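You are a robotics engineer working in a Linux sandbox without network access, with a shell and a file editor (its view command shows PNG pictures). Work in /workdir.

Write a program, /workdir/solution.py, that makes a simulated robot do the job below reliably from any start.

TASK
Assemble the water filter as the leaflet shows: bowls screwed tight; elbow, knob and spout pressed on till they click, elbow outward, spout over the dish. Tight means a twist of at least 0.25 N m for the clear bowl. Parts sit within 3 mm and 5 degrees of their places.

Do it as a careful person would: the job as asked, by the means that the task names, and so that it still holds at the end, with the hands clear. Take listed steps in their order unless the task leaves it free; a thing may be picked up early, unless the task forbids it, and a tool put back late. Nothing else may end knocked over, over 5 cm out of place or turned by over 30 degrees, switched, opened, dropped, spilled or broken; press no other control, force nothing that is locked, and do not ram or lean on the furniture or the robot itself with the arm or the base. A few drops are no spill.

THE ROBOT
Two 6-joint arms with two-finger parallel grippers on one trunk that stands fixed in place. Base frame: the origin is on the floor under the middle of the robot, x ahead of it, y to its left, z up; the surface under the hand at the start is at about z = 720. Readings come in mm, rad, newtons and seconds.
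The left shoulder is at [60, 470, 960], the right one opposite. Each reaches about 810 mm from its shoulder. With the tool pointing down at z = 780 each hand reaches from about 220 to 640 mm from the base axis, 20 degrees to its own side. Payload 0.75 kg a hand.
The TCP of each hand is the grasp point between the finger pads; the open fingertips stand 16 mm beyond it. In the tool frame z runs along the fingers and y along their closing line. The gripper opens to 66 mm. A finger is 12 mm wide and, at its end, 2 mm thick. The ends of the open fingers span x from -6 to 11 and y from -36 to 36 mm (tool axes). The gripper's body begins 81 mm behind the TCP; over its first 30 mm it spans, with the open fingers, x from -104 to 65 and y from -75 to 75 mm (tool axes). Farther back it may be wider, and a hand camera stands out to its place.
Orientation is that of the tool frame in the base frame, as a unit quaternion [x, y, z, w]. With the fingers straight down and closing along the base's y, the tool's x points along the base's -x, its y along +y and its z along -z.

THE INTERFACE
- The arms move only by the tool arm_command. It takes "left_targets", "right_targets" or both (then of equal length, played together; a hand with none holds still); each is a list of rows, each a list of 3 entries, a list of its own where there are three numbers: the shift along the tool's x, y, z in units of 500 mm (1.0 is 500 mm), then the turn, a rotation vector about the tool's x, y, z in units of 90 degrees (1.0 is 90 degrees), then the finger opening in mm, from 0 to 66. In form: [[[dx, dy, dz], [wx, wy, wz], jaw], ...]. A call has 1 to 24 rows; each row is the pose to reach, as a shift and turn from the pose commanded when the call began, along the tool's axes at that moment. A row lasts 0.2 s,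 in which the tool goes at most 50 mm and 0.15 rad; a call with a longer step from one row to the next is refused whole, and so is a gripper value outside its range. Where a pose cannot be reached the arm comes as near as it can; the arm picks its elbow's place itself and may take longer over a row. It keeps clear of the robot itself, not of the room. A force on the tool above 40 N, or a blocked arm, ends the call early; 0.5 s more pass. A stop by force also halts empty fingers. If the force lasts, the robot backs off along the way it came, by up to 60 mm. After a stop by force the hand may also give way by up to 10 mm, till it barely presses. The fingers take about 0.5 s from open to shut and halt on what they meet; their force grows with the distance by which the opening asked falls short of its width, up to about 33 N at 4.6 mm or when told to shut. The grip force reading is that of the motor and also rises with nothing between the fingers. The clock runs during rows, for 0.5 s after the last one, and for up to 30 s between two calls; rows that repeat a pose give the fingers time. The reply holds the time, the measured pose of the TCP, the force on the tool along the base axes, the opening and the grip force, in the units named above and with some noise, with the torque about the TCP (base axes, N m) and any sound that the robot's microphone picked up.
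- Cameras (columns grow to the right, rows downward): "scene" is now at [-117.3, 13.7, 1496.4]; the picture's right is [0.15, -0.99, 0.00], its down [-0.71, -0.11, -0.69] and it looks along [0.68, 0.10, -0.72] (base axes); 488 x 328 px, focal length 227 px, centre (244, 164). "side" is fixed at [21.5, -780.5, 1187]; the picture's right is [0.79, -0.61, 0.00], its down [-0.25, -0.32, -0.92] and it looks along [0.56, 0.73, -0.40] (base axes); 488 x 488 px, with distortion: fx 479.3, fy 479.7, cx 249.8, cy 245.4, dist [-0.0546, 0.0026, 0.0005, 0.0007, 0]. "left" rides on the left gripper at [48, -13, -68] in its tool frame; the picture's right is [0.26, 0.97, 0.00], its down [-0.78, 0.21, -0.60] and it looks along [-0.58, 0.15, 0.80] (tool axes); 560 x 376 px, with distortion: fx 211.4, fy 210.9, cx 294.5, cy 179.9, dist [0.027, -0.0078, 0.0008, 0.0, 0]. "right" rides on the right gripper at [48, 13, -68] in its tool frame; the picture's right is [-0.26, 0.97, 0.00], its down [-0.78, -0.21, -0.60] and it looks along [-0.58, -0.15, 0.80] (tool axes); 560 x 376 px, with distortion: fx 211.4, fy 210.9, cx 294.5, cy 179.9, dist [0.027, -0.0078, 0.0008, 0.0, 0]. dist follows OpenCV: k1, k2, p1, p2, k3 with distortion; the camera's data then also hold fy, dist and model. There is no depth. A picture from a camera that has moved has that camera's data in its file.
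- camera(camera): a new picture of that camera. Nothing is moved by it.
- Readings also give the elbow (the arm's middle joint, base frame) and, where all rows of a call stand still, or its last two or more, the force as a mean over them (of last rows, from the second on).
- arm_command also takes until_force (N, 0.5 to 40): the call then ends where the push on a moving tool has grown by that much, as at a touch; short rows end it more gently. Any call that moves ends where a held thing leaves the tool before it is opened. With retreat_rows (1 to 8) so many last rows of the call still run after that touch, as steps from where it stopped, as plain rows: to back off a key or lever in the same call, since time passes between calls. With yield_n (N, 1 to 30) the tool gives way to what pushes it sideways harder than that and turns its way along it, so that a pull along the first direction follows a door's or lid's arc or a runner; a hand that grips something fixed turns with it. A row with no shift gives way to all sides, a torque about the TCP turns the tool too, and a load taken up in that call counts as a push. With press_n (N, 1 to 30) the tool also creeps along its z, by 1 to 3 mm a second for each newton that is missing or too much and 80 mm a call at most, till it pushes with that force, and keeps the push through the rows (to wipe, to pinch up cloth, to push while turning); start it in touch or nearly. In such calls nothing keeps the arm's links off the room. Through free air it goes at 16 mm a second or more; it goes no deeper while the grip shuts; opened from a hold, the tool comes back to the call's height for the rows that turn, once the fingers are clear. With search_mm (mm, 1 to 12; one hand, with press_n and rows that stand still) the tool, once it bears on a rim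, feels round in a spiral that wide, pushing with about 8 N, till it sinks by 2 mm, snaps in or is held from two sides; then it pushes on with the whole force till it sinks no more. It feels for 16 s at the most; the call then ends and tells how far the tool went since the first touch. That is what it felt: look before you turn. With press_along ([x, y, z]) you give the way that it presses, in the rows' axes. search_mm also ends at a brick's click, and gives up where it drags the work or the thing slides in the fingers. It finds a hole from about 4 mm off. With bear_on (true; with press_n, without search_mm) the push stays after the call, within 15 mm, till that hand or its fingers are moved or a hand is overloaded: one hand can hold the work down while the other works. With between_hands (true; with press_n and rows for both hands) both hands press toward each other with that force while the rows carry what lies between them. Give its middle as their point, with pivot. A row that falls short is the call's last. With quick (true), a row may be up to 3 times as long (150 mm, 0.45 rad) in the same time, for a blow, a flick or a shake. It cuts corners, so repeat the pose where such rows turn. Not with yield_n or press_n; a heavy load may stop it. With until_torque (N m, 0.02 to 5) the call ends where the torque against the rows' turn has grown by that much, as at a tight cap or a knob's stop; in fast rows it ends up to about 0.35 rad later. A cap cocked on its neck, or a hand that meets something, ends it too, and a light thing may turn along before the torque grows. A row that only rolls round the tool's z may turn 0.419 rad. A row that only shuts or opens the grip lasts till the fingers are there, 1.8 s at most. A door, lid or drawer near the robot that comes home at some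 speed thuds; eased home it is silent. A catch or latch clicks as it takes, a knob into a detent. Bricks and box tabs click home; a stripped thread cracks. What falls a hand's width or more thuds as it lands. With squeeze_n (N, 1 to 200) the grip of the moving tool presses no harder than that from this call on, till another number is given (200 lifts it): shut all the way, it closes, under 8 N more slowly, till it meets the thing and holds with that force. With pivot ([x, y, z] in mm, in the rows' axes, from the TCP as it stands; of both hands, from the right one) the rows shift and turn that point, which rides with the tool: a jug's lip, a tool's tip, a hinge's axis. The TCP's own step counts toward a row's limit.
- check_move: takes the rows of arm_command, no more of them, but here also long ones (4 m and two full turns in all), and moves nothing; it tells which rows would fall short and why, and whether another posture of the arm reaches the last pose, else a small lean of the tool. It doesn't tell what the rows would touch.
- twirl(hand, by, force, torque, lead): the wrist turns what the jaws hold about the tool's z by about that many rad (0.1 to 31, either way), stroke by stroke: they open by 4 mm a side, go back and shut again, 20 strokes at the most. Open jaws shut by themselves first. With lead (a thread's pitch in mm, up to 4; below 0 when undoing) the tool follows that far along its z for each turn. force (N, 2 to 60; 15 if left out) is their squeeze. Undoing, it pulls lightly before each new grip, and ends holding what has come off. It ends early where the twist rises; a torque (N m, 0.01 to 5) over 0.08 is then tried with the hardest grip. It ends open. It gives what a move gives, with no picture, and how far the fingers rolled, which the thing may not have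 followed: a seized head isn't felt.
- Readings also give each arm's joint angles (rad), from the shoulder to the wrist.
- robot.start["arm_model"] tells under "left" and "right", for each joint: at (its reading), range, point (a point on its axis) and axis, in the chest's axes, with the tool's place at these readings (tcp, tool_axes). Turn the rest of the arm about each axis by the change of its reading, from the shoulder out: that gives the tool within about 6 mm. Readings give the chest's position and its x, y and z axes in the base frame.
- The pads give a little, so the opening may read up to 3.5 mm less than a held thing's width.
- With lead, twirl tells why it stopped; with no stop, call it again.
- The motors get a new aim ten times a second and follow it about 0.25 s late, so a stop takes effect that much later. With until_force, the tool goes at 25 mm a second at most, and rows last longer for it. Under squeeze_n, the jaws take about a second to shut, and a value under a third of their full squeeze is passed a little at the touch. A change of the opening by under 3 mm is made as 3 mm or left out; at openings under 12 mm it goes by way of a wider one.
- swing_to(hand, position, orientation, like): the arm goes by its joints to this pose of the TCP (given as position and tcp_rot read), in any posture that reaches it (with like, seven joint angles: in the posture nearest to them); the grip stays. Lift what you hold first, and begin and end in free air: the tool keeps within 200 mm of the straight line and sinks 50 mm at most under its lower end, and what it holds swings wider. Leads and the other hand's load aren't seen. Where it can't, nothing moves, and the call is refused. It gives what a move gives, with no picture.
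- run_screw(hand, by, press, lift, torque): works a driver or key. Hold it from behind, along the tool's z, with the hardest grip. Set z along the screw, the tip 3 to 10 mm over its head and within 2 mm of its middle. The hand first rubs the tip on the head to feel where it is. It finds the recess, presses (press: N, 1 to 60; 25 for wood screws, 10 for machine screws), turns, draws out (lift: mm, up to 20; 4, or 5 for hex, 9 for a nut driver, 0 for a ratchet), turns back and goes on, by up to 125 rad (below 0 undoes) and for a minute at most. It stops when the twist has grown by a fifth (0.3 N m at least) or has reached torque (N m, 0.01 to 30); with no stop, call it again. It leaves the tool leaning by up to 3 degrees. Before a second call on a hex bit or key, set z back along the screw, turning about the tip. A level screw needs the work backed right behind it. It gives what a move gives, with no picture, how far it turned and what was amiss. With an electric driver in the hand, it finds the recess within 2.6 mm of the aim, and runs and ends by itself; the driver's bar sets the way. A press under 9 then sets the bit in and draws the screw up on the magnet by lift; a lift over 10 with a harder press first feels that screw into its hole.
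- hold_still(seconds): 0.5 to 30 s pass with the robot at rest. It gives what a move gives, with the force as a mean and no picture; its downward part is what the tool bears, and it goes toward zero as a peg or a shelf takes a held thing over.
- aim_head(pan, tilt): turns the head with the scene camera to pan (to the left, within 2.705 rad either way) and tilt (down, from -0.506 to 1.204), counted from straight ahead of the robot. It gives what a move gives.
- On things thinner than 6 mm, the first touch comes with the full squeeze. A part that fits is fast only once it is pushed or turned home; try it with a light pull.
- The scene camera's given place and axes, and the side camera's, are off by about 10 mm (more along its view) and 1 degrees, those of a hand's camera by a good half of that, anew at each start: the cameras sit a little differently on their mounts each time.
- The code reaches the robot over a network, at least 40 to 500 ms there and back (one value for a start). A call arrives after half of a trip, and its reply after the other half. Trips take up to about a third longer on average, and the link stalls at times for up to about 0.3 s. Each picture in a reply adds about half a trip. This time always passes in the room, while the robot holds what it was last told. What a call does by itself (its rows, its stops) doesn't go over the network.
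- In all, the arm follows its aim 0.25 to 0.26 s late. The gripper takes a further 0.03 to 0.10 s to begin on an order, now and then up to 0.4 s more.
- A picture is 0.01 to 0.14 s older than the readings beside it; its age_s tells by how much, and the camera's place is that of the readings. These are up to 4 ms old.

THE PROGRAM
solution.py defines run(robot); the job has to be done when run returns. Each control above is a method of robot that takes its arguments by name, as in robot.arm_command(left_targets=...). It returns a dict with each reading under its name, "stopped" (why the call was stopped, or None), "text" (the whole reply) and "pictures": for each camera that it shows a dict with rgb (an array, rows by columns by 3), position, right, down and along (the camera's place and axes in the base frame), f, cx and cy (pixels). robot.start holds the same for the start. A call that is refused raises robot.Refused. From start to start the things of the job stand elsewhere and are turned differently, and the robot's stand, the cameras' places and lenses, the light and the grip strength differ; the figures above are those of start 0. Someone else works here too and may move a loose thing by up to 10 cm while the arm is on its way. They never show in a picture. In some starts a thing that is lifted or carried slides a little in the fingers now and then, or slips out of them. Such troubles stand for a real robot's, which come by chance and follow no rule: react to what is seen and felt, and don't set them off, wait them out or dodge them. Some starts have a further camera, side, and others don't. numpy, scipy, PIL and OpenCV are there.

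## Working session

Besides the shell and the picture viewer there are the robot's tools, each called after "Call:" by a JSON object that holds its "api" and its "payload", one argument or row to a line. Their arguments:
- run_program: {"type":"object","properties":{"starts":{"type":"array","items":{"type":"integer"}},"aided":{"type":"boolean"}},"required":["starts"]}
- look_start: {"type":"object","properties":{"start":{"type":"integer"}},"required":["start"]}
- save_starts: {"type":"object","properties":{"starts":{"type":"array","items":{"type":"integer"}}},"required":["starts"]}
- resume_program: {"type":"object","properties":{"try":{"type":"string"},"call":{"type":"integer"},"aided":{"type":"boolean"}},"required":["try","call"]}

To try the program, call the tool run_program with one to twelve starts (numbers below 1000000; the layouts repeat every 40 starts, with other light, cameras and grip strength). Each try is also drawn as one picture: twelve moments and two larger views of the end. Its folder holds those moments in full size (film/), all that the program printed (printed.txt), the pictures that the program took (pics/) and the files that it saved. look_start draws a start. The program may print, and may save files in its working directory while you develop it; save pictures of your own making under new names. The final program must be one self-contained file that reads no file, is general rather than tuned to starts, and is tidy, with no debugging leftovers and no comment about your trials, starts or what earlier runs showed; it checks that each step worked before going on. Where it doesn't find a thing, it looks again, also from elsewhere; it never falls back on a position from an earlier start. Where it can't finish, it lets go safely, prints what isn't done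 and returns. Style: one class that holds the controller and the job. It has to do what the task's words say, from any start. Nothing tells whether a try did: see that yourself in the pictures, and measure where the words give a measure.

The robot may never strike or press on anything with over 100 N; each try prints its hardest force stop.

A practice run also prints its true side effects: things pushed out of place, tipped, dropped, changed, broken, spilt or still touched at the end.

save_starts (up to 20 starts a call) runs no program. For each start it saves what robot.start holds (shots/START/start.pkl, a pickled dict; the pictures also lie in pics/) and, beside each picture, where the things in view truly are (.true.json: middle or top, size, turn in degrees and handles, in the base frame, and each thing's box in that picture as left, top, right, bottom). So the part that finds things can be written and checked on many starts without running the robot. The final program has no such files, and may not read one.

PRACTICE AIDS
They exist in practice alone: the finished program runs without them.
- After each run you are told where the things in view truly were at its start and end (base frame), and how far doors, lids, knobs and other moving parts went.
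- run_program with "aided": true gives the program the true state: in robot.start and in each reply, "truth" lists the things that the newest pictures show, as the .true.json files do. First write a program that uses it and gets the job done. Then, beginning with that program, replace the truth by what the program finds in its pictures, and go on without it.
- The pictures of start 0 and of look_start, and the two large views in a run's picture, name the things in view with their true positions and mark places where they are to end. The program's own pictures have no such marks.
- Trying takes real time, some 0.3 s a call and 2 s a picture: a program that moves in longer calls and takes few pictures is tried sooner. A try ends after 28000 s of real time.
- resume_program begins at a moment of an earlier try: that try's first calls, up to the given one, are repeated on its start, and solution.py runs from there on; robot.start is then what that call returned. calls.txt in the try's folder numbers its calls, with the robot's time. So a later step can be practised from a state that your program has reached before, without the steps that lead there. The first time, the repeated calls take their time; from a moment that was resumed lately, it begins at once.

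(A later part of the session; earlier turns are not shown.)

```bash
cd /workdir && cat dev/src/f_plan.py
```

```text
    # ------------------------------------------------------------ planning

    def obstacles(self, without=()):
        """The room and pose of all that stands about."""
        things = [(thing.kind.room, thing.pose) for thing in self.things
                  if thing.pose is not None and not any(thing is other for other in without)]
        return [(BASE.room, self.base), (BODY, np.eye(4))] + things

    @staticmethod
    def gaps(points, radii, obstacles):
        """The gap between each ball and the nearest obstacle, up to 30 mm."""
        gap = np.minimum(points[..., 2] - TABLE - radii, 30)
        radii, (x, y, z) = np.broadcast_to(radii, gap.shape), np.moveaxis(points, -1, 0).copy()
        reach = radii + 30
        for room, pose in obstacles:
            corners, pad = carry(pose, room.balls[:, :3]), room.balls[:, 3].max() + 2
            low, high = corners.min(0) - pad, corners.max(0) + pad
            near = (z - reach < high[2]) & (y + reach > low[1]) & (y - reach < high[1]) & (x + reach > low[0]) & (x - reach < high[0])
            if near.any():
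                gap[near] = np.minimum(gap[near], distance(room, carry(inv(pose), points[near])) - radii[near])
        return gap

    def clearance(self, arm, q, balls, obstacles):
        """The least gap around the forearm and the balls that ride with the tool, for each posture."""
        frames = links(arm.root + arm.errors[:3], q + arm.errors[3:9])
        points = np.concatenate([carry(frames[-1], balls[:, :3]), carry(frames[2], np.outer((-50, -110, -170), Z))], -2)
        return self.gaps(points, np.r_[balls[:, 3], 40, 40, 40], obstacles).min(-1)

    def swept_balls(self, arm):
        balls = hand_balls(arm.side, min(arm.jaw, 66) if arm.load is None else arm.load.width)
        if arm.load is None:
            return balls
        load = arm.load.thing.kind.room.balls
        return np.r_[balls, np.c_[carry(arm.load.pose, load[:, :3]), load[:, 3]]]

    @staticmethod
    def body_gap(arm, q):
        """How much nearer to its body the robot would let the hand come, roughly."""
        x, y, z = np.moveaxis(carry(links(arm.root, q)[-1], BODY_GUARD[:, :3]), -1, 0)
        trunk = np.hypot(np.maximum(x - 152, 0), np.maximum(np.abs(z - 800) - 12, 0))
        shoulder = np.hypot(np.maximum(np.hypot(x - arm.root[0], y - arm.root[1]) - 55, 0), np.maximum(z - 1020, 0))
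        return (np.minimum(trunk, shoulder) - BODY_GUARD[:, 3]).min(-1)

    def strain(self, arm, q):
        """A cost that grows as a posture nears the arm's limits or the robot's body."""
        room, gap = np.minimum(q - LOW, HIGH - q), self.body_gap(arm, q)
        cost = 2 * (np.maximum(1 - room / [0.3, 0.2, 0.45, 0.4, 0.35, 0.8], 0) ** 2).sum(-1) + 0.03 * (q[..., 3] ** 2 + q[..., 5] ** 2)
        cost += 10 * np.maximum(0.75 - q[..., 2], 0) + 0.3 * np.maximum(15 - gap, 0)
        return np.where((room.min(-1) > 0) & (gap > -14), cost, np.inf)

    def route(self, arm, goal):
        """A fine path in joint space that keeps clear of everything, through random waypoints if need be.

        Away from its ends it stays above the loose parts, since any of them may have been moved.
        """
        ends, balls = np.array([self.joints(arm), goal]), self.swept_balls(arm)
        obstacles, lever = self.obstacles([arm.load.thing] if arm.load else []) + self.unseen, [600, 600, 500, 200, 280, 110]

        def room(q):
            height = (carry(self.tool(arm, q), balls[:, :3])[..., 2] - balls[:, 3]).min(-1) - TABLE
            return np.c_[self.clearance(arm, q, balls, obstacles), self.body_gap(arm, q), height]

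        spread = self.random.uniform([-0.2, -0.6, -0.35, -0.2, -0.35, -0.2], [0.2, 0, 0.35, 0.2, 0.35, 0.2], (80, 6))
        share = np.clip(self.random.uniform(-0.7, 1.7, (80, 1)), 0, 1)
        nodes = ends[0] + share * (ends[1] - ends[0]) + spread * self.random.uniform(0.2, 1, (80, 1))
        rises = np.arange(1, 7)[:, None, None]
        raised = [ends + rises * [0, -0.08, 0, 0, 0.04, 0], self.solve(arm, shift(rises * 30 * Z) @ self.tool(arm, ends))]
        nodes = np.clip(np.r_[np.reshape(raised, (-1, 6)), nodes], LOW, HIGH)
        nodes, at_ends = np.r_[ends, [arm.home], nodes[(room(nodes) > [20, 20, 115]).all(1)]], room(ends) - [1, 1, 8]
        for widening in np.array([(0.1, 0.1, 0.45), (0.05, 0.05, 0.2), (0.02, 0.02, 0.05)]):
            lengths, checked = norm((nodes[:, None] - nodes) * lever) + 60, set()

            def is_free(leg, path):
                away = norm((path[:, None] - ends) * lever)[..., None]
                if leg in checked or (room(path) >= np.minimum((at_ends + away * widening).min(1), [18, 18, 110])).all():
                    checked.add(leg)
                    return True
                lengths[leg] = lengths[leg[::-1]] = 0
                return False

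            for _ in range(250):
                total, before = dijkstra(lengths, indices=1, return_predecessors=True)
                if not np.isfinite(total[0]):
                    break
                stops = [0]
                while stops[-1] != 1:
                    stops.append(before[stops[-1]])
                legs = {leg: np.linspace(*nodes[list(leg)], int(lengths[leg] / 12)) for leg in zip(stops, stops[1:])}
                if all(map(is_free, legs, legs.values())):
                    return np.concatenate(list(legs.values()))
        raise Trouble('there is no free way for the arm')

    def travel(self, arm, goal):
        """Goes to a posture through free air, the other arm out of the way."""
        for other in self.arms:
            if other is not arm and norm(self.joints(other) - other.home) > 0.15:
                self.follow(other, self.route(other, other.home), afresh=not other.adrift)
                self.swing(other, other.home)
        self.follow(arm, self.route(arm, goal), 30 if arm.load else 42, afresh=not arm.adrift)

    def pose_costs(self, arm, T, width, rise, others):
        """What it costs to bring the open hand to each pose along its fingers, and to raise it from there."""
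        q = self.solve(arm, np.stack([T, T @ shift(-STAND_OFF / 2 * Z), T @ shift(-STAND_OFF * Z), shift(rise * Z) @ T]))
        cost = self.strain(arm, q).max(0) + np.where(np.abs(q - q[0]).max((0, -1)) > 1.0, np.inf, 0) + 0.6 * (1 + T[:, 2, 2])
        for stage in range(4):
            live = np.isfinite(cost)
            gap = self.clearance(arm, q[stage, live], hand_balls(arm.side, opening_for(width)), others)
            cost[live] += np.where(gap < 1.2, np.inf, (stage == 0) * 3 / np.maximum(gap, 1))
        return cost

    def handling_costs(self, arm, kind, poses, rise, others, hooked=False, any_yaw=False):
        """For each pose of a thing and each hold on it, a cost and the tool's pose. A round thing is held from its best side."""
        poses = poses[:, None, None] @ spin(2, AROUND if kind.symmetric or any_yaw else [0.0])
        T = poses @ spin(0, HOOK * hooked) @ kind.holds[:, None]
        cost = np.where(T[..., 2, 2] < 0.2, (self.self_collisions(arm, kind) + kind.penalties / 2)[:, None], np.inf)
        if hooked:
            cost += self.strain(arm, self.solve(arm, poses @ shift([0, 5, -6]) @ spin(0, 0.6 * HOOK) @ kind.holds[:, None])) / 2
        for width in np.unique(kind.widths):
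            live = np.argwhere(np.isfinite(cost) & (kind.widths[:, None] == width))
            for batch in (tuple(live[first:first + 3000].T) for first in range(0, len(live), 3000)):
                cost[batch] += self.pose_costs(arm, T[batch], width, rise, others)
        return cost.min(2), np.take_along_axis(T, cost.argmin(2)[..., None, None, None], 2)[:, :, 0]

    @staticmethod
    def self_collisions(arm, kind):
        """Infinite for the holds in which the open hand would touch the thing itself."""
        balls = np.array([hand_balls(arm.side, opening_for(width)) for width in kind.widths])
        gaps = [distance(kind.room, carry(kind.holds @ shift(-back * Z), balls[..., :3])) - balls[..., 3] for back in (0, 15, 30)]
        return np.where(np.min(gaps, (0, 2)) < 2, np.inf, 0)

    def stopovers(self, thing, others):
        """Poses in which a thing can be set down to be taken anew, at roomy places that both hands reach well."""
        kind = thing.kind
        places = block(np.arange(200, 700, 12.0), np.arange(-500, 500, 12.0), TABLE + 3)
        room = np.min([distance(other, carry(inv(pose), places)) for other, pose in others] + [inside(self.table, places) - 12], 0)
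        room[room < np.abs(kind.room.balls[:, 1]).max() + 16] = -np.inf
        away, sites = np.array([norm(places - arm.root) for arm in self.arms]), []
        own = np.abs(away[norm(thing.pose[:3, 3] - [arm.root for arm in self.arms]).argmin()] - 450)
        for cost in 4 * [away.max(0) - 3 * np.minimum(room, 60), own - 4 * np.minimum(room, 100), away.max(0) - 4 * np.minimum(room, 100)]:
            best = np.argmin(np.where(room > 0, cost, np.inf))
            if room[best] > 0:
                sites.append(places[best] - 3 * Z)
                room[norm(places - places[best]) < 70] = -np.inf
        poses = [np.zeros((0, 4, 4))]
        for rest in kind.rests[:2 if thing.name == 'spout' else 3]:
            upright = rest[2, 2] > 0.9
            if upright or abs(thing.pose[2, 2]) < 0.5 and (kind.symmetric or rest[2, 1] * thing.pose[2, 1] > 0):
                yaws = spin(2, [0.0] if upright and kind.symmetric else AROUND[::2])
                poses += [shift(site) @ yaws @ shift(-carry(rest, kind.middle) * [1, 1, 0]) @ rest for site in sites[:9 if len(yaws) > 1 and thing.name != 'spout' else None]]
        poses = np.concatenate(poses)
        points = carry(poses, kind.room.balls[:, :3])
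        free = (self.gaps(points + 20 * Z, 16, [(other, shift(20 * Z) @ pose) for other, pose in others]) > 0) & (inside(self.table, points) > 20)
        return poses[free.all(1)]

    def plan(self, thing, seat, later=None, early=False):
        """The next move of a thing toward its seat: the arm, the hold, and where it is taken and put.

        later holds the obstacles as they will be at the thing's turn. An early move is made before they are there.
        Where there is no better way, the fingertips may graze what the thing lies on.
        """
        kind, now = thing.kind, self.obstacles([thing])
        later, balls = later or now, kind.room.balls

        def options(*task):
            return [np.stack(part) for part in zip(*(self.handling_costs(arm, kind, *task) for arm in self.arms))]

        sunk = max(TABLE - (carry(thing.pose, balls[:, :3])[:, 2] - balls[:, 3]).min(), 0)
        for graze in (0, 2, 4):
            poses = np.array([shift((sunk + graze) * Z) @ thing.pose, shift(kind.drop * Z) @ self.base @ seat])
            take, take_at = options(poses[:1], self.lift_for(thing), now if early else later)
            take += graze
            if take.min() < 6:
                break
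        for arm, tool in thing.tried:
            take[int(arm.side < 0)] += 3 * (norm(untwist(inv(tool) @ take_at[int(arm.side < 0), 0]) / [150, 150, 150, 1, 1, 1]) < 0.3)
        put, put_at = options(poses[1:], kind.rise - kind.drop, later, thing.name == 'ring', thing.name == 'spout')
        put[..., (kind.widths < 15) & (thing.name == 'spout')] = np.inf
        for arm, cost in zip(self.arms, put):
            _, y, z = carry(inv(arm.mount) @ inv(kind.holds), np.zeros(3)).T
            cost += 4 * np.clip((np.abs(y) / np.maximum(z, 1) - 0.45) / 0.3, 0, 1)
        costs = first = np.concatenate([take, put + (np.inf if early else 0)], 1)
        if (early or (take + put).min() > REGRASP + 1.5) and thing.name in MOVABLE:
            poses = np.r_[poses, self.stopovers(thing, now + later if early else later)]
            costs = np.concatenate([take + np.inf, put, options(poses[2:], LIFT, later)[0]], 1)
            via, via_at = options(shift(3 * Z) @ poses[2:], LIFT, now if early else later)
            first, put_at = np.concatenate([first, via], 1), np.concatenate([put_at, via_at], 1)
        legs = np.array([(take + first).min((0, 2))] + [(costs[:, i, None] + costs).min((0, 2)) for i in range(1, len(poses))]) + REGRASP
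        total, before = dijkstra(np.where(np.isfinite(legs), legs, 0).T, indices=1, return_predecessors=True)
        if not np.isfinite(total[0]):
            return NS(cost=np.inf)
        to = before[0]
        side, hold = np.unravel_index((take[:, 0] + first[:, to]).argmin(), take[:, 0].shape)
        return NS(cost=total[0] - REGRASP, thing=thing, arm=self.arms[side], width=kind.widths[hold], seat=seat, grip=inv(poses[0]) @ take_at[side, 0, hold],
                  put=put_at[side, to - 1, hold], stopover=None if to == 1 else poses[to])

    def outlook(self, thing):
        """A part's seat, and the obstacles as they will be at its turn."""
        turn = max(index for index, (name, _) in enumerate(STEPS) if name == thing.name)
        gone = [thing] + [other for name, _ in STEPS[:turn] for other in self.named(name)]
        return STEPS[turn][1], self.obstacles(gone) + [(KINDS[name].room, self.base @ seat) for name, seat in STEPS[:turn]]

    def next_move(self, things, seat):
        """The best move of one of these like parts toward a seat, or else of another part that is in their way.

        Rings go straight to their necks, so they are shared out among all the free ones.
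        """
        name, moves = things[0].name, [self.plan(thing, seat) for thing in things]
        taken = [seat] + [thing.seat for thing in self.things]
        free = [neck for part, neck in STEPS if part == name == 'ring' and not any(neck is other for other in taken)]
        costs = [[move.cost for move in moves]] + [[min(self.plan(thing, neck).cost, 20) for thing in things] for neck in free]
        order = min(permutations(range(len(things))), key=lambda order: sum(row[i] for row, i in zip(costs, order)))
        if np.isfinite(moves[order[0]].cost):
            return moves[order[0]]
        others = [other for other in self.things if other.name in MOVABLE - {name} and other.seat is None and other.pose is not None]
        for thing, other in product(things, others):
            if norm((other.pose - thing.pose)[:3, 3]) < 220 and np.isfinite(self.plan(thing, seat, self.obstacles([thing, other])).cost):
                move = self.plan(other, *self.outlook(other), early=True)
                if np.isfinite(move.cost):
                    return move
        for thing in things:
            thing.in_doubt = True
        raise Trouble(f'no hand can bring the {name} to its seat')

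    def plan_turn(self, thing):
        """The arm, the hold and the yaws by which a part that stands on its peg is best turned toward its place."""
        kind, seat, moves = ON_PEG[thing.name], self.base @ thing.seat, []
        yaw = yaw_of(inv(seat) @ thing.pose)
        for end in [yaw] if kind.symmetric else [0, np.copysign(2 * np.pi, yaw)]:
            yaws = np.linspace(yaw, end, int(abs(yaw - end) / 0.2) + 2)
            to_do = np.where(yaws == end, 0, np.where(np.abs(yaws - yaw) > 0.4, REGRASP + 2 * np.abs(yaws - end), np.inf))
            for arm in self.arms:
                cost, tools = self.handling_costs(arm, kind, seat @ spin(2, yaws), 10, self.obstacles([thing]))
                cost = np.maximum.accumulate(cost) + to_do[:, None] + abs(yaw - end) / 3 + 6 * thing.pressed * (kind.holds[:, 2, 3] > 90)
                last, hold = np.unravel_index(cost.argmin(), cost.shape)
                moves.append(NS(cost=cost.min(), thing=thing, arm=arm, width=kind.widths[hold], grip=inv(seat @ spin(2, yaw)) @ tools[0, hold],
                                yaws=yaws[:last + 1], arrives=yaws[last] == end))
        move = min(moves, key=lambda move: move.cost)
        if not np.isfinite(move.cost):
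            raise Trouble(f'no hand can press the {thing.name} on')
        return move

    def lift_for(self, thing):
        """How far a thing has to go straight up to be clear."""
        return max(thing.kind.rise, LIFT) if distance(BASE.room, (inv(self.base) @ thing.pose)[:3, 3]) < 8 else LIFT

    def best_pose(self, poses, costs, opening, thing):
        """The arm and the one of these tool poses that are best for working on a thing from above."""
        options = []
        for arm in self.arms:
            q = self.solve(arm, shift(np.outer((0, LIFT), Z))[:, None] @ poses)
            gap = self.clearance(arm, q, hand_balls(arm.side, opening), self.obstacles([thing])).min(0)
            options += zip(costs + self.strain(arm, q).max(0) + np.where(gap < 1, np.inf, 3 / np.maximum(gap, 1)), [arm] * len(poses), poses)
        cost, arm, pose = min(options, key=lambda option: option[0])
        if not np.isfinite(cost):
            raise Trouble(f'no hand can get at the {thing.name}')
        return arm, pose

    def stroke_for(self, bowl):
        """The arm and the tool's poses, seen from the seat, for a long stroke round a bowl with the hand as upright as can be."""
        tilts, options = np.radians(np.arange(-35, 36, 7)), []
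        T = spin(2, -np.radians(np.arange(0, 500, 10))) @ (pointing(80 * Z, 0, tilts) @ shift(-8 * Z))[:, None]
        for arm in self.arms:
            q = self.solve(arm, shift(np.outer((0, 35), Z))[:, None, None] @ self.base @ bowl.seat @ T)
            gap = self.clearance(arm, q, hand_balls(arm.side, 66), self.obstacles([bowl])).min(0)
            cost = self.strain(arm, q).max(0) + 4 * np.abs(tilts)[:, None] + np.where(gap < 4, np.inf, 3 / np.maximum(gap, 1))
            for count in (14, 11, 8, 5):
                worst = np.lib.stride_tricks.sliding_window_view(cost, count, 1).max(-1) + 10 / count
                tilt, first = np.unravel_index(worst.argmin(), worst.shape)
                options.append((worst.min(), arm, T[tilt, first:first + count]))
        cost, arm, stroke = min(options, key=lambda option: option[0])
        if not np.isfinite(cost):
            raise Trouble('no hand can turn the bowl')
        self.note('stroke', arm.name, cost, len(stroke), np.degrees(angle(stroke[0, :3, 2], -Z)))
        return arm, stroke
```

```bash
cd /workdir && cat dev/src/g_handle.py
```

```text
    # ------------------------------------------------------------ taking and putting

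    def screens(self, thing):
        """The shapes that may hide a thing, or the base, from a camera."""
        near = [(other.kind.form, other.pose) for other in self.things
                if other is not thing and other.pose is not None and other.name != 'ring']
        return near + ([(BASE.form, self.base)] if thing else [])

    def refit(self, views, thing, guess, mm, degrees, reaches):
        """Fits a resting thing that may be off by mm sideways and upward, and by degrees of tilt and yaw."""
        known = belief(np.repeat(mm, (2, 1)), np.repeat(degrees, (2, 1)), inv(guess) @ shift(guess[:3, 3]))
        return fit(views, thing.kind.form, guess, known, reaches, self.screens(thing))

    def grip(self, move):
        """Looks at a thing from ever closer and grips it."""
        arm, thing, hold = move.arm, move.thing, move.grip
        arm.jaw, thing.in_doubt = opening_for(move.width), True
        height, tilt = dict(spout=(1.3, 1), elbow=(1.5, 4), ring=(4, 4)).get(thing.name, (1.5, 1.5))
        self.travel(arm, self.solve(arm, thing.pose @ hold @ shift(-STAND_OFF * Z)))
        for back, slide, reaches in ((25, 10, (14, 8, 5, 3, 2)), (0, 3, (6, 3, 2))):
            view = self.look(arm)
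            result = self.refit([view], thing, thing.pose, (slide if thing.seat is None else 1.5, height), (tilt, slide), reaches)
            self.note('close', thing.name, result.share, result.count, untwist(inv(thing.pose) @ result.pose) * [1, 1, 1, 57, 57, 57], view=view, fits=[result])
            if result.share < thing.kind.clarity:
                raise Trouble(f'the {thing.name} is not where it was')
            thing.pose = result.pose
            if back:
                self.glide(arm, thing.pose @ hold @ shift(-back * Z))
        goal = thing.pose @ hold
        too_low = max(TABLE + 1 - carry(goal, hand_balls(arm.side, arm.jaw)[:, :3])[:, 2].min(), 0)
        goal[2, 3] += too_low
        try:
            self.arrive(arm, goal, 8 * Z, goal[:3, 2], 0.9)
        except OutOfReach:
            if norm((self.tool(arm) - goal)[:3, 3]) > move.width / 3:
                raise
        if too_low > 2:
            self.press(arm, 1, 4)
        self.set_jaw(arm, 0, squeeze_n=200)
        self.note('gripped', self.reading(arm, 'width'), self.reading(arm, 'grasp_force'))
        if not max(move.width - 7, 1.5) < self.reading(arm, 'width') < move.width + 1.8:
            raise Trouble(f'the fingers missed the {thing.name}')
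        pose = inv(self.tool(arm)) @ thing.pose
        pose[1, 3] -= carry(pose @ hold, PAD)[1]
        arm.load = NS(thing=thing, pose=pose, width=move.width, origin=thing.pose)

    def check_load(self, arm):
        """Sees how the load sits between the pads, where it may have slid or swung."""
        load, view = arm.load, self.look(arm)
        if not max(load.width - 7, 1.5) < view.width < load.width + 4:
            raise Trouble(f'the {load.thing.name} has slipped')
        guess, pads = view.tool @ load.pose, inv(load.pose) @ shift(PAD)
        known = belief((2, 0.4, 2), (2, 3, 1.5), pads) if load.thing.name == 'spout' else belief((3, 0.4, 3), (1.5, 5, 1.5), pads)
        result = max((fit([view], load.thing.kind.form, guess, known, reaches) for reaches in ((4, 3, 2), (16, 9, 5, 3, 2))),
                     key=lambda result: result.count)
        self.note('held', load.thing.name, result.share, result.count, untwist(inv(guess) @ result.pose) * [1, 1, 1, 57, 57, 57], self.reading(arm, 'width'), view=view, fits=[result])
        if result.share > load.thing.kind.clarity:
            load.pose = inv(view.tool) @ result.pose
        load.thing.pose = view.tool @ load.pose
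        return view

    def track_base(self, *views):
        """Follows the base, which slides under a light push, and all that sits on it. Returns its pose as the views have it."""
        result = fit(views, BASE.form, self.base, belief((4, 4, 2), (0.4, 0.4, 0.8)), (10, 6, 3, 2), self.screens(None))
        in_sight = sum(len(edges.points) for edges in result.edges)
        if len(views) == 1 and (in_sight < 25 or in_sight < 90 and 0.25 < result.share < 0.7):
            self.note('weak base', in_sight, result.share)
            return self.base
        if result.share < 0.7:
            starts = [*self.base @ shift(circle(16, 0, 6))] + ([self.spot_base(views)] if len(views) > 1 else [])
            results = [fit(views, BASE.form, start, belief((15, 15, 2), (0.4, 0.4, 4)), (24, 16, 10, 6, 3, 2), self.screens(None)) for start in starts]
            result = max([result] + [other for other in results if other.count > 35], key=lambda result: result.merit)
        self.note('base', result.share, result.count, untwist(inv(self.base) @ result.pose) * [1, 1, 1, 57, 57, 57], view=views[0], fits=[result])
        if result.share < 0.5:
            raise Trouble('the base is not where it was')
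        before, self.base = self.base, shift([*result.pose[:2, 3], TABLE]) @ spin(2, yaw_of(result.pose))
        for thing in self.things:
            if thing.seat is not None:
                thing.pose = self.base @ inv(before) @ thing.pose
        return result.pose

    def hover(self, move):
        """Brings the load over where it is to go, and returns the tool pose that would put it there."""
        arm, kind, to_seat = move.arm, move.thing.kind, move.stopover is None
        place = self.base @ move.seat if to_seat else move.stopover
        if kind.symmetric or to_seat and move.thing.name == 'spout':
            place = frame(place[:3, 3], place[:3, 2], (move.put @ arm.load.pose)[:3, 0])
        seat, above = inv(self.base) @ place, shift((kind.rise if to_seat else LIFT) * Z)
        self.travel(arm, self.solve(arm, above @ place @ inv(arm.load.pose)))
        view = self.check_load(arm)
        goal = (self.track_base(view) @ seat if to_seat else place) @ inv(arm.load.pose)
        self.glide(arm, above @ goal)
        return goal

    def back_off(self, arm, way):
        self.glide(arm, shift(way) @ self.tool(arm))
        self.swing(arm, self.joints(arm))

    def release(self, arm):
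        load, arm.load = arm.load, None
        load.thing.pose = self.tool(arm) @ load.pose
        self.set_jaw(arm, opening_for(load.width))
        self.back_off(arm, -STAND_OFF * self.tool(arm)[:3, 2])

    def set_down(self, arm, goal):
        """Lowers the load till it bears, and lets go."""
        self.arrive(arm, shift(8 * Z) @ goal, arm.load.pose[:3, 3], -Z, 2)
        self.press(arm, 4, 7)
        self.release(arm)

    def lower_in(self, move):
        """Lowers the load into its seat or onto its peg, feeling round for it if it stops on the rim."""
        arm, kind = move.arm, move.thing.kind
        wedges, entered = move.thing.name == 'spout', kind.drop + max(kind.mouth / 2, 4)

        def height():
            self.note('lowered', move.thing.name, untwist(inv(goal @ arm.load.pose) @ self.tool(arm) @ arm.load.pose) * [1, 1, 1, 57, 57, 57], self.reading(arm, 'wrist_force'), self.reply['stopped'])
            return ((self.tool(arm) - goal) @ arm.load.pose)[2, 3]

        for _ in range(3):
            goal = self.hover(move)
            self.arrive(arm, shift((kind.mouth + 7) * Z) @ goal, arm.load.pose[:3, 3], -Z)
            self.press(arm, 4, 10 if wedges else 7)
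            if height() > entered:
                self.press(arm, 4, 7, search_mm=4)
            if wedges and height() < entered + 2:
                self.rock(arm, carry(arm.load.pose, 7 * Z))
            if height() < entered:
                return
            self.back_off(arm, (kind.rise - height()) * Z)
        raise Trouble(f'the {move.thing.name} does not go into its seat')

    # ------------------------------------------------------------ the joints of the filter

    def hook_ring(self, move):
        """Hooks the ring's far side over the neck, draws it snug, levels it and lets it fall."""
        arm, goal = move.arm, self.hover(move)
        centre = (goal @ arm.load.pose)[:3, 3]
        held = unit((carry(goal, PAD) - centre) * [1, 1, 0])
        far = frame(centre - 25 * held, Z, held)
        stages = [far @ shift([-slack, 0, NECK_TOP - DECK + height]) @ spin(1, -tilt) @ inv(far) @ goal
                  for tilt, height, slack in ((HOOK, 5, 2.5), (HOOK, -4.5, 2.5), (HOOK, -4.5, -3), (0.62 * HOOK, -4.3, -4))]
        self.arrive(arm, stages[0], arm.load.pose[:3, 3], -Z)
        for stage in stages[1:]:
            self.glide(arm, stage, 3)
            self.note('hook', untwist(inv(far) @ self.tool(arm) @ inv(goal) @ far) * [1, 1, 1, 57, 57, 57] - [0, 0, NECK_TOP - DECK, 0, 0, 0], self.reading(arm, 'wrist_force'))
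        self.relax(arm)
        arm.load = None
        self.set_jaw(arm, 16)
        self.work_loose(arm)
        self.back_off(arm, 20 * Z)

    def work_loose(self, arm):
        """Raises the fingers off a ring. If one is pinched between ring and neck, the hand stays behind and is rocked till it is free."""
        start = self.tool(arm)
        for attempt in range(7):
            self.glide(arm, shift(20 * Z) @ start)
            self.note('raised', (self.tool(arm) - start)[:3, 3], self.reading(arm, 'wrist_force'))
            if self.tool(arm)[2, 3] > start[2, 3] + 12 and self.reading(arm, 'wrist_force')[2] > -4 - attempt / 3:
                return
            poses = links(arm.root, arm.aim)[-1] @ shift(TIP) @ spin(1, 0.25 * np.sin(np.linspace(0, 2 * np.pi, 17)[1:])) @ shift(-TIP)
            self.send(arm, joints_for(arm.root, poses))
            self.note('rocked', (self.tool(arm) - start)[:3, 3], self.reading(arm, 'wrist_force'))
            self.relax(arm)
        raise Trouble('a finger is caught in the ring')

    def wipe_ring(self, ring, pose):
        """Wipes the high side of a cocked ring off the neck's rim with the shut fingertips."""
        out = unit(-pose[:3, 2] * [1, 1, 0])
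        spot = frame(ring.pose[:3, 3] + 25.5 * out + (NECK_TOP - DECK + 8) * Z, Z, out)
        lean, aside, roll = np.radians(mesh((-10, 0, 10, 20, 30), (-30, -15, 0, 15, 30), (0, 180)))
        poses = spot @ spin(0, aside) @ pointing(np.zeros(3), 0, lean, roll) @ shift(-TIP)
        arm, tool = self.best_pose(poses, 3 * np.abs(aside) + 6 * np.abs(lean - 0.1), 0, ring)
        arm.jaw, base = 0.0, self.base
        self.travel(arm, self.solve(arm, shift(30 * Z) @ tool))
        self.arrive(arm, self.track_base(self.look(arm)) @ inv(base) @ tool, TIP, -Z)
        self.press(arm, 3, 4)
        self.note('wipe', carry(inv(spot) @ self.tool(arm), TIP), self.reading(arm, 'wrist_force'))
        self.press(arm, 3, 8, aside=6 * out)
        self.note('wipe', carry(inv(spot) @ self.tool(arm), TIP), self.reading(arm, 'wrist_force'))
        self.back_off(arm, LIFT * Z + 4 * out)

    def press_home(self, thing):
        """Takes a part that stands on its peg, turns it toward its place and, once there, presses it on."""
        move = self.plan_turn(thing)
        self.note('turn', move.arm.name, move.cost, np.degrees(move.yaws[[0, -1]]), np.degrees(angle((thing.pose @ move.grip)[:3, 2], -Z)), move.arrives)
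        self.grip(move)
        arm, load = move.arm, move.arm.load
        load.origin, eased = None, shift((thing.pose[2, 3] - TABLE - DECK + 3) * Z)
        if not (thing.pressed and abs(move.yaws[0]) < 0.2):
            yaws = spin(2, np.linspace(*move.yaws[[0, -1]], 5 * len(move.yaws)))
            self.follow(arm, self.solve(arm, eased @ self.base @ thing.seat @ yaws @ inv(load.pose)), 10)
            if move.arrives:
                seat = self.track_base(self.check_load(arm)) @ thing.seat @ yaws[-1]
                self.settle(arm, eased @ seat @ inv(load.pose), PAD, Z, 1.2)
        if move.arrives:
            self.press(arm, 4, 4)
            self.note('lowered', thing.name, untwist(inv(self.base @ thing.seat) @ self.tool(arm) @ load.pose) * [1, 1, 1, 57, 57, 57], self.reading(arm, 'wrist_force'))
            thing.fast, thing.pressed = self.push_till_click(arm, load.pose[:3, 3]), thing.name == 'spout'
        self.release(arm)
        thing.in_doubt = False

    def screw(self, bowl):
        """Runs a bowl down its thread, stroke by stroke, and tightens it. The light grip slips at the thread's end."""
        arm, stroke = self.stroke_for(bowl)
        arm.jaw, turned = 66.0, 0.0
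        self.travel(arm, self.solve(arm, shift(35 * Z) @ self.base @ bowl.seat @ stroke[0]))
        sinking = shift(np.outer(np.linspace(0, 1 + PITCH * len(stroke) / 36, len(stroke)), -Z))
        while turned < 5:
            seat = self.track_base(self.look(arm)) @ bowl.seat
            self.glide(arm, seat @ stroke[0], 8)
            self.settle(arm, seat @ stroke[0], 8 * Z, Z, 1.2)
            self.set_jaw(arm, 0, squeeze_n=12)
            if not 45 < self.reading(arm, 'width') < 56:
                self.set_jaw(arm, 66)
                break
            stopped = self.follow(arm, self.solve(arm, seat @ sinking @ stroke)[1:], until_torque=0.14)
            count = norm(untwist(inv(seat @ stroke) @ self.tool(arm))[:, 3:]).argmin()
            turned += max(count, 1) / 36
            self.note('stroke', turned, self.twist_felt(arm), self.reading(arm, 'wrist_force'), self.reading(arm, 'width'), bool(stopped))
            bowl.fast = bool(stopped or self.twist_felt(arm) > 0.2) and self.tighten(arm)
            self.set_jaw(arm, 66)
            if bowl.fast:
                break
            self.follow(arm, self.solve(arm, seat @ stroke[count::-1]))
        self.back_off(arm, LIFT * Z)

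    def tighten(self, arm):
        """Rolls the wrist on in small steps with the full grip. Tells whether the twist rose far enough."""
        self.set_jaw(arm, 0, squeeze_n=200)
        for _ in range(30):
            before = self.twist_felt(arm)
            step = np.clip(0.8 * GIVE[5] * (TIGHT + 0.06 - before), 0.002, 0.012)
            self.send(arm, np.tile(arm.aim + [0, 0, 0, 0, 0, step], (3, 1)))
            self.note('tighten', self.twist_felt(arm), self.joints(arm)[5] * 57)
            if before + self.twist_felt(arm) > 2 * TIGHT:
                return True
        return False

    def inspect(self, thing):
        """Sees how a thing lies at its seat, from several sides unless the first look is good.

        Tells whether it is in its place, and its pose if it is there at all.
        """
        views, kind = [self.look(self.last_arm)], thing.kind
        starts, known = [UPRIGHT], belief((1, 1, 4), (1.5, 1.5, 10))
        if thing.name == 'ring':
            starts, known = [UPRIGHT, *spin(2, AROUND[::2]) @ shift([26.5, 0, 2]) @ spin(1, 0.3) @ shift([-27, 0, -2])], belief(1, 1.5)
        elif not kind.symmetric:
            turns = [0] if thing.fast else np.radians(np.arange(-24, 25, 8))
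            starts = spin(2, yaw_of(inv(self.base @ thing.seat) @ thing.pose) + turns)
        for again in (False, True):
            if again:
                views = self.views_of(carry(thing.pose, kind.middle), 3, away=np.add((130, 190), kind.middle[2] / 2))
            seat = self.track_base(*views) @ thing.seat
            result = max((fit(views, kind.form, seat @ start, known, (6, 4, 3, 2), self.screens(thing)) for start in starts), key=lambda result: result.merit)
            error = untwist(inv(seat) @ result.pose)
            self.note('inspect', thing.name, result.share, result.count, error * [1, 1, 1, 57, 57, 57], view=views[0], fits=[result])
            error[2] = max(error[2], error[2] / 2)  # Nothing can lie below its seat.
            seen = result.share > kind.clarity and result.count > 15
            seated = seen and norm(error[:3]) < 2.5 and norm(error[3:5 if kind.symmetric else 6]) < np.radians(4)
            if seated or again:
                return seated, result.pose if seen else None

    # ------------------------------------------------------------ the job

    def carry_out(self, move):
        """Takes a thing and leaves it in its seat or at a stopover."""
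        arm, thing = move.arm, move.thing
        self.note('move', thing.name, arm.name, move.cost, np.degrees(angle((thing.pose @ move.grip)[:3, 2], -Z)), np.degrees(angle(move.put[:3, 2], -Z)), move.width, move.stopover is None)
        thing.tried.append((arm, thing.pose @ move.grip))
        self.grip(move)
        self.glide(arm, shift(self.lift_for(thing) * Z) @ self.tool(arm))
        self.check_load(arm)
        if move.stopover is not None:
            self.set_down(arm, self.hover(move))
            thing.pose = move.stopover
        else:
            if thing.name == 'ring':
                self.hook_ring(move)
            else:
                self.lower_in(move)
                thing.fast = thing.name in ('elbow', 'knob') and self.push_till_click(arm, arm.load.pose[:3, 3])
                self.release(arm)
            seat = self.base @ move.seat
            thing.seat, thing.pose = move.seat, seat if thing.kind.symmetric else frame(seat[:3, 3], Z, thing.pose[:3, 0])
        thing.in_doubt = False

    def finish(self, thing):
        """Works on a thing that was left in its seat. Tells whether it is done; if it has to be taken anew, it loses its seat."""
        if thing.name == 'bowl' and not thing.fast:
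            self.screw(thing)
        seated, pose = self.inspect(thing)
        if thing.fast or seated and thing.name not in PRESS_FITS + ('bowl',):
            if not seated:
                print(f'The {thing.name} is fast, but does not look quite in its place.')
            return True
        if pose is None:
            thing.seat, thing.in_doubt = None, True
        elif thing.name == 'ring':
            self.wipe_ring(thing, pose)
        elif thing.name in PRESS_FITS:
            thing.pose = pose
            self.press_home(thing)
        else:
            thing.seat, thing.pose = None, pose
        return False

    def free_hands(self):
        """Puts back what a hand still carries, and draws the hands out from among the parts."""
        for arm in self.arms:
            if arm.load and arm.load.origin is not None and self.reading(arm, 'width') > 1.5:
                goal = arm.load.origin @ inv(arm.load.pose)
                self.travel(arm, self.solve(arm, shift(LIFT * Z) @ goal))
                self.set_down(arm, goal)
            arm.load = None
            if self.tool(arm)[2, 3] < TABLE + 190:
                self.set_jaw(arm, opening_for(self.reading(arm, 'width')))
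                self.back_off(arm, 15 * Z - 30 * self.tool(arm)[:3, 2])

    def recover(self):
        """Frees the hands after a mishap, and finds the base and all that is in doubt."""
        self.free_hands()
        self.track_base(*self.views_of(self.base[:3, 3], 3, 80, (220, 300)))
        for thing in self.things:
            if thing.in_doubt and thing.seat is None:
                self.seek(thing)
            thing.in_doubt = False

    def persist(self, attempt, *arguments):
        """Repeats an attempt till it tells of success, setting things right after each mishap."""
        mishaps = []
        for _ in range(16):
            try:
                if self.things and mishaps or any(thing.in_doubt for thing in self.things):
                    self.recover()
                if attempt(*arguments):
                    return
                mishaps = []
            except (Trouble, self.robot.Refused) as mishap:
                self.note('trouble', mishap)
                print(f'Mishap: {mishap}.')
                mishaps.append(mishap)
                if len(mishaps) > 5:
                    break
        raise Trouble(mishaps[-1] if mishaps else 'it would not go')

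    def loose(self, name):
        """The parts of a kind that are still to be fitted, as far as they can be found."""
        things = [thing for thing in self.named(name) if thing.seat is None]
        if all(thing.pose is None for thing in things):
            self.survey(things)
        if all(thing.pose is None for thing in things):
            raise Trouble(f'the {name} is nowhere to be seen')
        return [thing for thing in things if thing.pose is not None]

    def fit_part(self, name, seat):
        """Takes a step of the leaflet one stage on. Tells whether it is done."""
        for thing in self.things:
            if thing.seat is seat:
                return self.finish(thing)
        self.carry_out(self.next_move(self.loose(name), seat))
        return False

    def clear_early(self, thing):
        """Moves a part that the growing filter would shut in to a roomier place, while it can still be reached."""
        if thing.pose is None or distance(BASE.room, carry(inv(self.base) @ thing.pose, thing.kind.middle)) > 130:
            return True
        cost = self.plan(thing, *self.outlook(thing)).cost
        move = self.plan(thing, *self.outlook(thing), early=True) if cost > 4.5 else None
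        if move and move.cost < cost - 1:
            self.carry_out(move)
        return True

    def prepare(self):
        """Calibrates the arms and finds all that stands on the table."""
        views = self.calibrate()
        self.things = [NS(name=name, kind=KINDS[name], pose=None, seat=None, fast=False, pressed=False, in_doubt=False, tried=[])
                       for name in [*KINDS] + 2 * ['ring', 'bowl']]
        self.survey(self.things, views)
        self.unseen = []
        return True

    def withdraw(self):
        """Sets down what a hand still carries and takes both hands clear."""
        with suppress(Trouble, self.robot.Refused):
            self.free_hands()
        for arm in self.arms:
            with suppress(Trouble, self.robot.Refused):
                self.travel(arm, arm.home)

    def assemble(self):
        """Does the leaflet's steps in their order, as far as they can be done."""
        to_do = list(STEPS)
        try:
            self.persist(self.prepare)
            for thing in self.things:
                if thing.name in MOVABLE:
                    self.persist(self.clear_early, thing)
            while to_do:
                self.persist(self.fit_part, *to_do[0])
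                to_do.pop(0)
            print('The filter is assembled.')
        except Trouble as trouble:
            print(f'Stopped: {trouble}. Not fitted: {", ".join(name for name, _ in to_do)}.')
        self.withdraw()


def run(robot):
    FilterAssembly(robot).assemble()
```

```bash
cd /workdir && cat dev/harness.py; cat tmp/drop_stub.py; cat tmp/whole_stub.py; cat tmp/y0.py; cat tmp/mos.py; cat tmp/lg.sh; cat tmp/p1.py; ls runs | tail -30; df -h /workdir | tail -1
```

```text
import pickle,time,os,sys,copy,traceback
from show import *
import job
class Counted:
    def __init__(s,robot,n=0): s.r=robot; s.n=n; s.start=robot.start; s.Refused=robot.Refused; s.truth=robot.start.get('truth'); s.log=[]; s.pic=None; s.wait=0
    def __getattr__(s,name):
        f=getattr(s.r,name)
        def call(**kw):
            t=time.time(); r=f(**kw); s.n+=1; s.wait+=time.time()-t
            if r.get('truth'): s.truth=r['truth']
            if name=='camera': s.pic=r['pictures'][kw['camera']]
            else:
                o={k:(len(v) if k.endswith('targets') else np.round(v,2).tolist() if isinstance(v,(list,float)) else v) for k,v in kw.items()}
                with open('calls_dev.txt','a') as g: g.write(f"#{s.n} {name} {o} :: {r['text']}\n".replace('\n',' | ')+'\n')
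            return r
        return call
def fmt(w):
    if isinstance(w,(float,np.floating)): return f'{w:.2f}'
    if isinstance(w,np.ndarray): return '['+' '.join(f'{x:.1f}' if abs(x)>=3 else f'{x:.2f}' for x in w.ravel())+']'
    return str(w)
class Dev(job.FilterAssembly):
    def __init__(s,robot,resume=None):
        s.t0=time.time()
        if not resume: super().__init__(Counted(robot))
        else:
            s.robot=Counted(robot)
            st=pickle.load(open(f'/workdir/runs/{resume[0]}/state{resume[1]}.pkl','rb')); s.__dict__.update(st); s.robot.n=resume[1]
    def note(s,*words,view=None,fits=(),loud=False):
        if view is not None and hasattr(view,'arm'):
            with open('notes.pkl','ab') as f: pickle.dump(dict(n=s.robot.n,words=words,arm=view.arm.name,mount=view.arm.mount,pose=view.pose,tool=view.tool,width=view.width,table=s.tables[view.arm.name],fit=fits[0].pose if fits else None,base=s.base,things=[(t.name,t.pose) for t in s.things],truth=view.truth,png=cv2.imencode('.png',view.raw['rgb'])[1],cam={k:v for k,v in view.raw.items() if k!='rgb'}),f)
        line=f'#{s.robot.n} '+' '.join(fmt(w) for w in words)
        with open('log.txt','a') as f: f.write(line+'\n')
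        if loud: print(line)
        if view is not None:
            os.makedirs('ov',exist_ok=True); im=draw(view,fits,2)
            cv2.imwrite(f"ov/{s.robot.n:04d}_{words[0].split()[0]}.jpg",(im[::-1,::-1] if hasattr(view,'arm') else im)[...,::-1],[1,92])
    def follow(s,arm,path,*a,**k):
        q0,aim0,tr0=s.joints(arm),arm.aim.copy(),arm.trend.copy(); r=super().follow(arm,path,*a,**k)
        with open('servo.pkl','ab') as f: pickle.dump(dict(n=s.robot.n,arm=arm.name,q0=q0,goal=path[-1],q1=s.joints(arm),aim0=aim0,aim1=arm.aim,tr0=tr0,tr1=arm.trend,k=k,stop=r,adrift=arm.adrift,F=s.reading(arm,'wrist_force')),f)
        return r
    def look(s,c):
        v=super().look(c); v.raw=s.robot.pic; v.truth=s.robot.truth; return v
    def say(s,*w,**k): s.note(*w,loud=True,**k)
    def checkpoint(s,tag=''):
        pickle.dump({k:v for k,v in s.__dict__.items() if k not in('robot','t0','reply') and not callable(v)}|dict(reply={k:v for k,v in s.reply.items() if k!='pictures'}),open(f'state{s.robot.n}.pkl','wb')); s.note('checkpoint',tag)
    def keep(s,view,tag=''):
        "save a view for offline work"
        d=NS(picture=view.raw,table=s.tables[view.arm.name if hasattr(view,'arm') else 'scene'],pose=view.pose,tag=tag,n=s.robot.n,truth=view.truth,base=s.base,
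             **(dict(arm=view.arm.name,mount=view.arm.mount,q=view.q,width=view.width) if hasattr(view,'arm') else {}))
        with open('views.pkl','ab') as f: pickle.dump(d,f)
    def true(s,name):
        return [t for t in s.robot.start['truth'] if name in t['name']]
    def done(s): print(f'calls {s.robot.n} real {time.time()-s.t0:.0f}s cpu {time.process_time():.0f}s sim {s.reply["clock"]} mem {__import__("resource").getrusage(0).ru_maxrss//1000}')
def load_views(run):
    out=[]
    with open(f'/workdir/runs/{run}/views.pkl','rb') as f:
        while True:
            try: d=pickle.load(f)
            except EOFError: return out
            V=make_view(d.picture,d.table); V.__dict__.update({k:v for k,v in d.__dict__.items() if k!='picture'}); V.raw=d.picture['rgb']
            if hasattr(d,'mount'): mask_fingers(V,d.mount,d.width)
            out.append(V)
NAMEMAP={'red seal ring':'ring','sediment candle':'sediment','carbon candle':'carbon','ceramic candle':'ceramic','drip dish':'dish','drip grid':'grid','clear bowl':'bowl','blue inlet elbow':'elbow','green knob':'knob','chrome spout':'spout'}
def resume(robot,run,n):
    J=Dev(robot,(run,n)); J.reply=robot.start
    for t in J.things:
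        t.kind=KINDS[t.name]
        for k,v in dict(fast=False,pressed=False,in_doubt=False,tried=[]).items(): t.__dict__.setdefault(k,v)
        if t.seat is not None: t.seat=min((s for n,s in STEPS if n==t.name),key=lambda s:norm((s-t.seat).ravel()))
    return J
def state(J,a,tag=''):
    r=J.reply; J.say(tag,'tcp',J.tool(a)[:3,3]-J.base[:3,3],*(['load',untwist(inv(J.base@a.load.thing.seat)@J.tool(a)@a.load.pose)*[1,1,1,57,57,57]] if a.load else []),'F',J.reading(a,'wrist_force'),'M',J.reading(a,'moment'),'w',J.reading(a,'width'),J.reading(a,'grasp_force'),
        ' | '.join(l for l in r['text'].split('\n') if not l.startswith(('left','right','chest','head','clock','stops so'))))
def rel(J,names):
    "truth of the things in the newest picture, relative to the base's origin"
    b=[t for t in J.robot.truth if 'base' in t['name']]
    if not b: return 'no base'
    b=b[0]; B=shift([*b['centre'][:2],720])@spin(2,np.radians(b['yaw']+90))
    return f"base {b['centre'][:2]} {b['yaw']} "+' '.join(f"{t['name'].split()[-1]}{carry(inv(B),np.array(t['centre'])).round().astype(int).tolist()} y{t['yaw']:.0f} t{t['tilt']}" for t in J.robot.truth if any(n in t['name'] for n in names) and norm(carry(inv(B),np.array(t['centre']))[:1])<45 and abs(carry(inv(B),np.array(t['centre']))[1])<230)
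def guarded(f):
    def run(robot):
        try: f(robot)
        except Exception as e:
            tb=traceback.extract_tb(e.__traceback__); print('EXC',repr(e)[:200],' < '.join(f'{t.name}:{t.lineno}' for t in tb[::-1][:6]))
    return run

def whole(J,first=0,last=99):
    try:
        if not J.things:
            J.persist(J.prepare); J.checkpoint('surveyed')
            for t in J.things:
                if t.name in MOVABLE: J.persist(J.clear_early,t)
            J.checkpoint('cleared')
        for k,(name,seat) in list(enumerate(STEPS))[first:last]:
            J.persist(J.fit_part,name,seat); J.note('truth',rel(J,[name])); J.checkpoint(f'step {k+1}')
    except Trouble as e: print('GAVE UP',e)
    finally: J.done()
    J.withdraw()
import sys; sys.path.insert(0,'/workdir/dev')
from harness import *
DROPS={5:'ring knob',6:'ring dish sediment',7:'grid carbon elbow',8:'knob dish ring',9:'grid ceramic elbow spout'}
class Dropper(Dev):
    def hover(s,move):
        if move.thing.name in s.drops:
            s.drops.remove(move.thing.name); arm=move.arm
            way=unit((arm.root-s.tool(arm)[:3,3])*[1,1,0])*(60 if move.thing.name=='ring' else 10)
            s.glide(arm,shift(way+15*Z)@s.tool(arm)); s.set_jaw(arm,opening_for(move.width),2); s.set_jaw(arm,0)
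            raise Trouble('forced drop of '+move.thing.name)
        return super().hover(move)
@guarded
def run(robot):
    n=int(os.getcwd().split('start')[-1]); J=Dropper(robot); J.drops=DROPS[n%5+5].split() if n>=1000 else []
    whole(J)
import sys; sys.path.insert(0,'/workdir/dev')
from harness import *
@guarded
def run(robot): whole(Dev(robot))
import sys,glob,json; sys.path.insert(0,'/workdir/dev')
from harness import *
out=[]
for run in sorted(glob.glob('/workdir/runs/03[349]_start*')+glob.glob('/workdir/runs/041_start*')):
    if not os.path.exists(run+'/notes.pkl'): continue
    f=open(run+'/notes.pkl','rb'); N=[]
    while True:
        try: d=pickle.load(f)
        except EOFError: break
        N.append(d)
    st=sorted(glob.glob(run+'/state*.pkl'),key=lambda p:int(p.split('state')[-1][:-4]))
    if not st: continue
    J=job.FilterAssembly.__new__(job.FilterAssembly); J.__dict__.update(pickle.load(open(st[-1],'rb')))
    for i,d in enumerate(N):
        if d['words'][0] in('inspect','close','held') and d['words'][1]=='spout':
            sp=[t for t in d['truth'] if 'spout' in t['name']]
            if not sp or sp[0]['centre'][2]<825 or sp[0]['centre'][2]>836 or sp[0]['tilt']>4: continue
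            if d['words'][0]=='held' and d['width']>12: continue
            arm=J.arms[d['arm']=='right']; prev=max(e['n'] for e in N[:i] if e['n']<d['n'])
            pics=[p for p in sorted(glob.glob(run+f'/pics/*_{arm.name}.png')) if prev<int(os.path.basename(p).split('_')[0])<=d['n']]
            if d['words'][0]!='inspect': pics=pics[-1:]
            views=[]
            for p in pics[-3:]:
                c=json.load(open(p[:-3]+'json')); c['rgb']=cv2.imread(p)[...,::-1]
                V=make_view(c,d['table']); q=joints_for(arm.root,V.pose@inv(arm.given_mount)); V.tool=J.tool(arm,q); V.pose=V.tool@arm.mount
                mask_fingers(V,arm.mount,66 if len(pics)>1 else d['width']); V.rgb=V.rgb.astype(np.float16); views.append(V)
            true=(sp[0]['yaw']+90-np.degrees(yaw_of(d['base']))+180)%360-180
            out.append(NS(run=run[14:],n=d['n'],tag=d['words'][0],views=views,seat=d['base']@STEPS[13][1],fit=d['fit'],true=true,things=d['things'],base=d['base'],before=dict(d['things'])['spout']))
pickle.dump(out,open('/workdir/tmp/yaw.pkl','wb'))
for tag in('inspect1','inspect3','close1','held1'):
    print(tag,[int(round((np.degrees(yaw_of(inv(o.seat)@o.fit))-o.true+180)%360-180)) for o in out if o.tag+str(len(o.views))==tag])
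print([int(round((np.degrees(yaw_of(inv(o.seat)@o.before))-o.true+180)%360-180)) for o in out if o.tag+str(len(o.views))=='inspect3'])
import cv2,glob,sys,numpy as np
# mos.py scale cols run:num_tag ...
sc,cols=float(sys.argv[1]),int(sys.argv[2]); ims=[]
for a in sys.argv[3:]:
    run,sel=a.split(':')
    for s in sel.split(','):
        n,_,tag=s.partition('_'); f=sorted(glob.glob(f'/workdir/runs/{run}/ov/{int(n):04d}_{tag}*'))[-1]
        im=cv2.resize(cv2.imread(f),None,fx=sc,fy=sc,interpolation=cv2.INTER_AREA); cv2.putText(im,run[9:]+' '+f.split('/')[-1][:-4],(4,16),0,.55,(0,255,255),1); ims.append(im)
while len(ims)%cols: ims.append(0*ims[0])
cv2.imwrite('/workdir/tmp/s.png',np.vstack([np.hstack(ims[i:i+cols]) for i in range(0,len(ims),cols)]))
#!/bin/bash
# lg.sh RUN from to [grep -v pattern]
awk -v a=$2 -v b=$3 '{n=substr($1,2)+0; if(n>=a&&n<=b)print}' /workdir/runs/$1/log.txt | grep -vE "${4:-checkpoint|settled}" | cut -c1-${5:-140}
import sys,glob; sys.path.insert(0,'/workdir/dev')
from harness import *
from multiprocessing import Pool
RUNS=[49,50,58,61,71,40,43,59,55,44,78,69]
def surveyed():
    out={}
    for run in sorted(glob.glob('/workdir/runs/0[3-9]*_start*'))+sorted(glob.glob('/workdir/runs/029_start*')):
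        if os.path.exists(run+'/log.txt'):
            for l in open(run+'/log.txt'):
                if 'checkpoint surveyed' in l: out.setdefault(int(run.split('start')[1])%40,f"{run}/state{l.split()[0][1:]}.pkl")
    return out
def load(s):
    J=job.FilterAssembly.__new__(job.FilterAssembly)
    if s in RUNS:
        J.__dict__.update(pickle.load(open(glob.glob(f'/workdir/runs/024_start{s}/state*.pkl')[0],'rb'))); T,J.table=pickle.load(open(f'/workdir/tmp/found{s}.pkl','rb'))
    else: J.__dict__.update(pickle.load(open(surveyed()[s%40],'rb'))); T=[(t.name,t.pose) for t in J.things]
    J.things=[NS(name=n,kind=KINDS[n],pose=p,seat=None,fast=False,in_doubt=False,pressed=False,tried=[]) for n,p in T]; J.unseen=[]
    return J
tl=lambda T:int(round(np.degrees(angle(T[:3,2],-Z))))
def leg(m): return f"{m.arm.name[0].upper()}{m.cost:.1f}({tl(m.thing.pose@m.grip)},{tl(m.put)})"
def one(s):
    J=load(s); out=[f'{s} {J.base[:2,3].round()}']; t0=time.time()
    def co(m): out.append(f'EARLY {m.thing.name[:3]}:{leg(m)}'); m.thing.pose=m.stopover
    J.carry_out=co
    for t in J.things:
        if t.name in MOVABLE: J.clear_early(t)
    for name,seat in STEPS:
        o=f'{name[:3]}:'
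        for k in range(4):
            try: m=J.next_move(J.loose(name),seat)
            except Trouble: o+='NONE'; m=NS(cost=np.inf,thing=J.loose(name)[0]); break
            o+=('' if m.thing.name==name else '!'+m.thing.name[:3])+leg(m)
            if m.stopover is None: break
            m.thing.pose=m.stopover
        if k>(name=='bowl') or name=='spout' or m.cost>3.5 or 'NONE' in o: out.append(o)
        m.thing.pose=J.base@seat; m.thing.seat=seat
        if name=='spout' and 'NONE' not in o:
            m.thing.pose=frame((J.base@seat)[:3,3],Z,(m.put@inv(m.grip))[:3,0])
            for k in range(4):
                try: u=J.plan_turn(m.thing)
                except Trouble: out.append('NOTURN'); break
                out.append(f"T{u.arm.name[0]}{u.cost:.1f}({np.degrees(u.yaws[0]):.0f}>{np.degrees(u.yaws[-1]):.0f},{tl(m.thing.pose@u.grip)})"); m.thing.pose=J.base@seat@spin(2,u.yaws[-1])
                if u.arrives: break
        if name=='bowl':
            try:
                a,S=J.stroke_for(m.thing)
                if len(S)<11 or tl(S[0])>14: out.append(f'[{a.name[0]}{len(S)},{tl(S[0])}]')
            except Trouble: out.append('[NOSCREW]')
    return ' '.join(out)+f' {time.time()-t0:.0f}s'
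if __name__=='__main__':
    for o in Pool(2).imap(one,[int(a) for a in sys.argv[1:]] or RUNS): print(o)
034_start148
034_start150
034_start152
034_start153
034_start154
035_start145
036_start145
037_start145
038_start145
039_start155
039_start156
039_start157
039_start159
039_start180
039_start182
039_start183
039_start184
039_start185
039_start186
040_start183
041_start1005
041_start1006
041_start1007
041_start1008
041_start1009
041_start200
041_start201
041_start202
041_start203
041_start204
/dev/vda        252G  8.0G   74G  10% /
```

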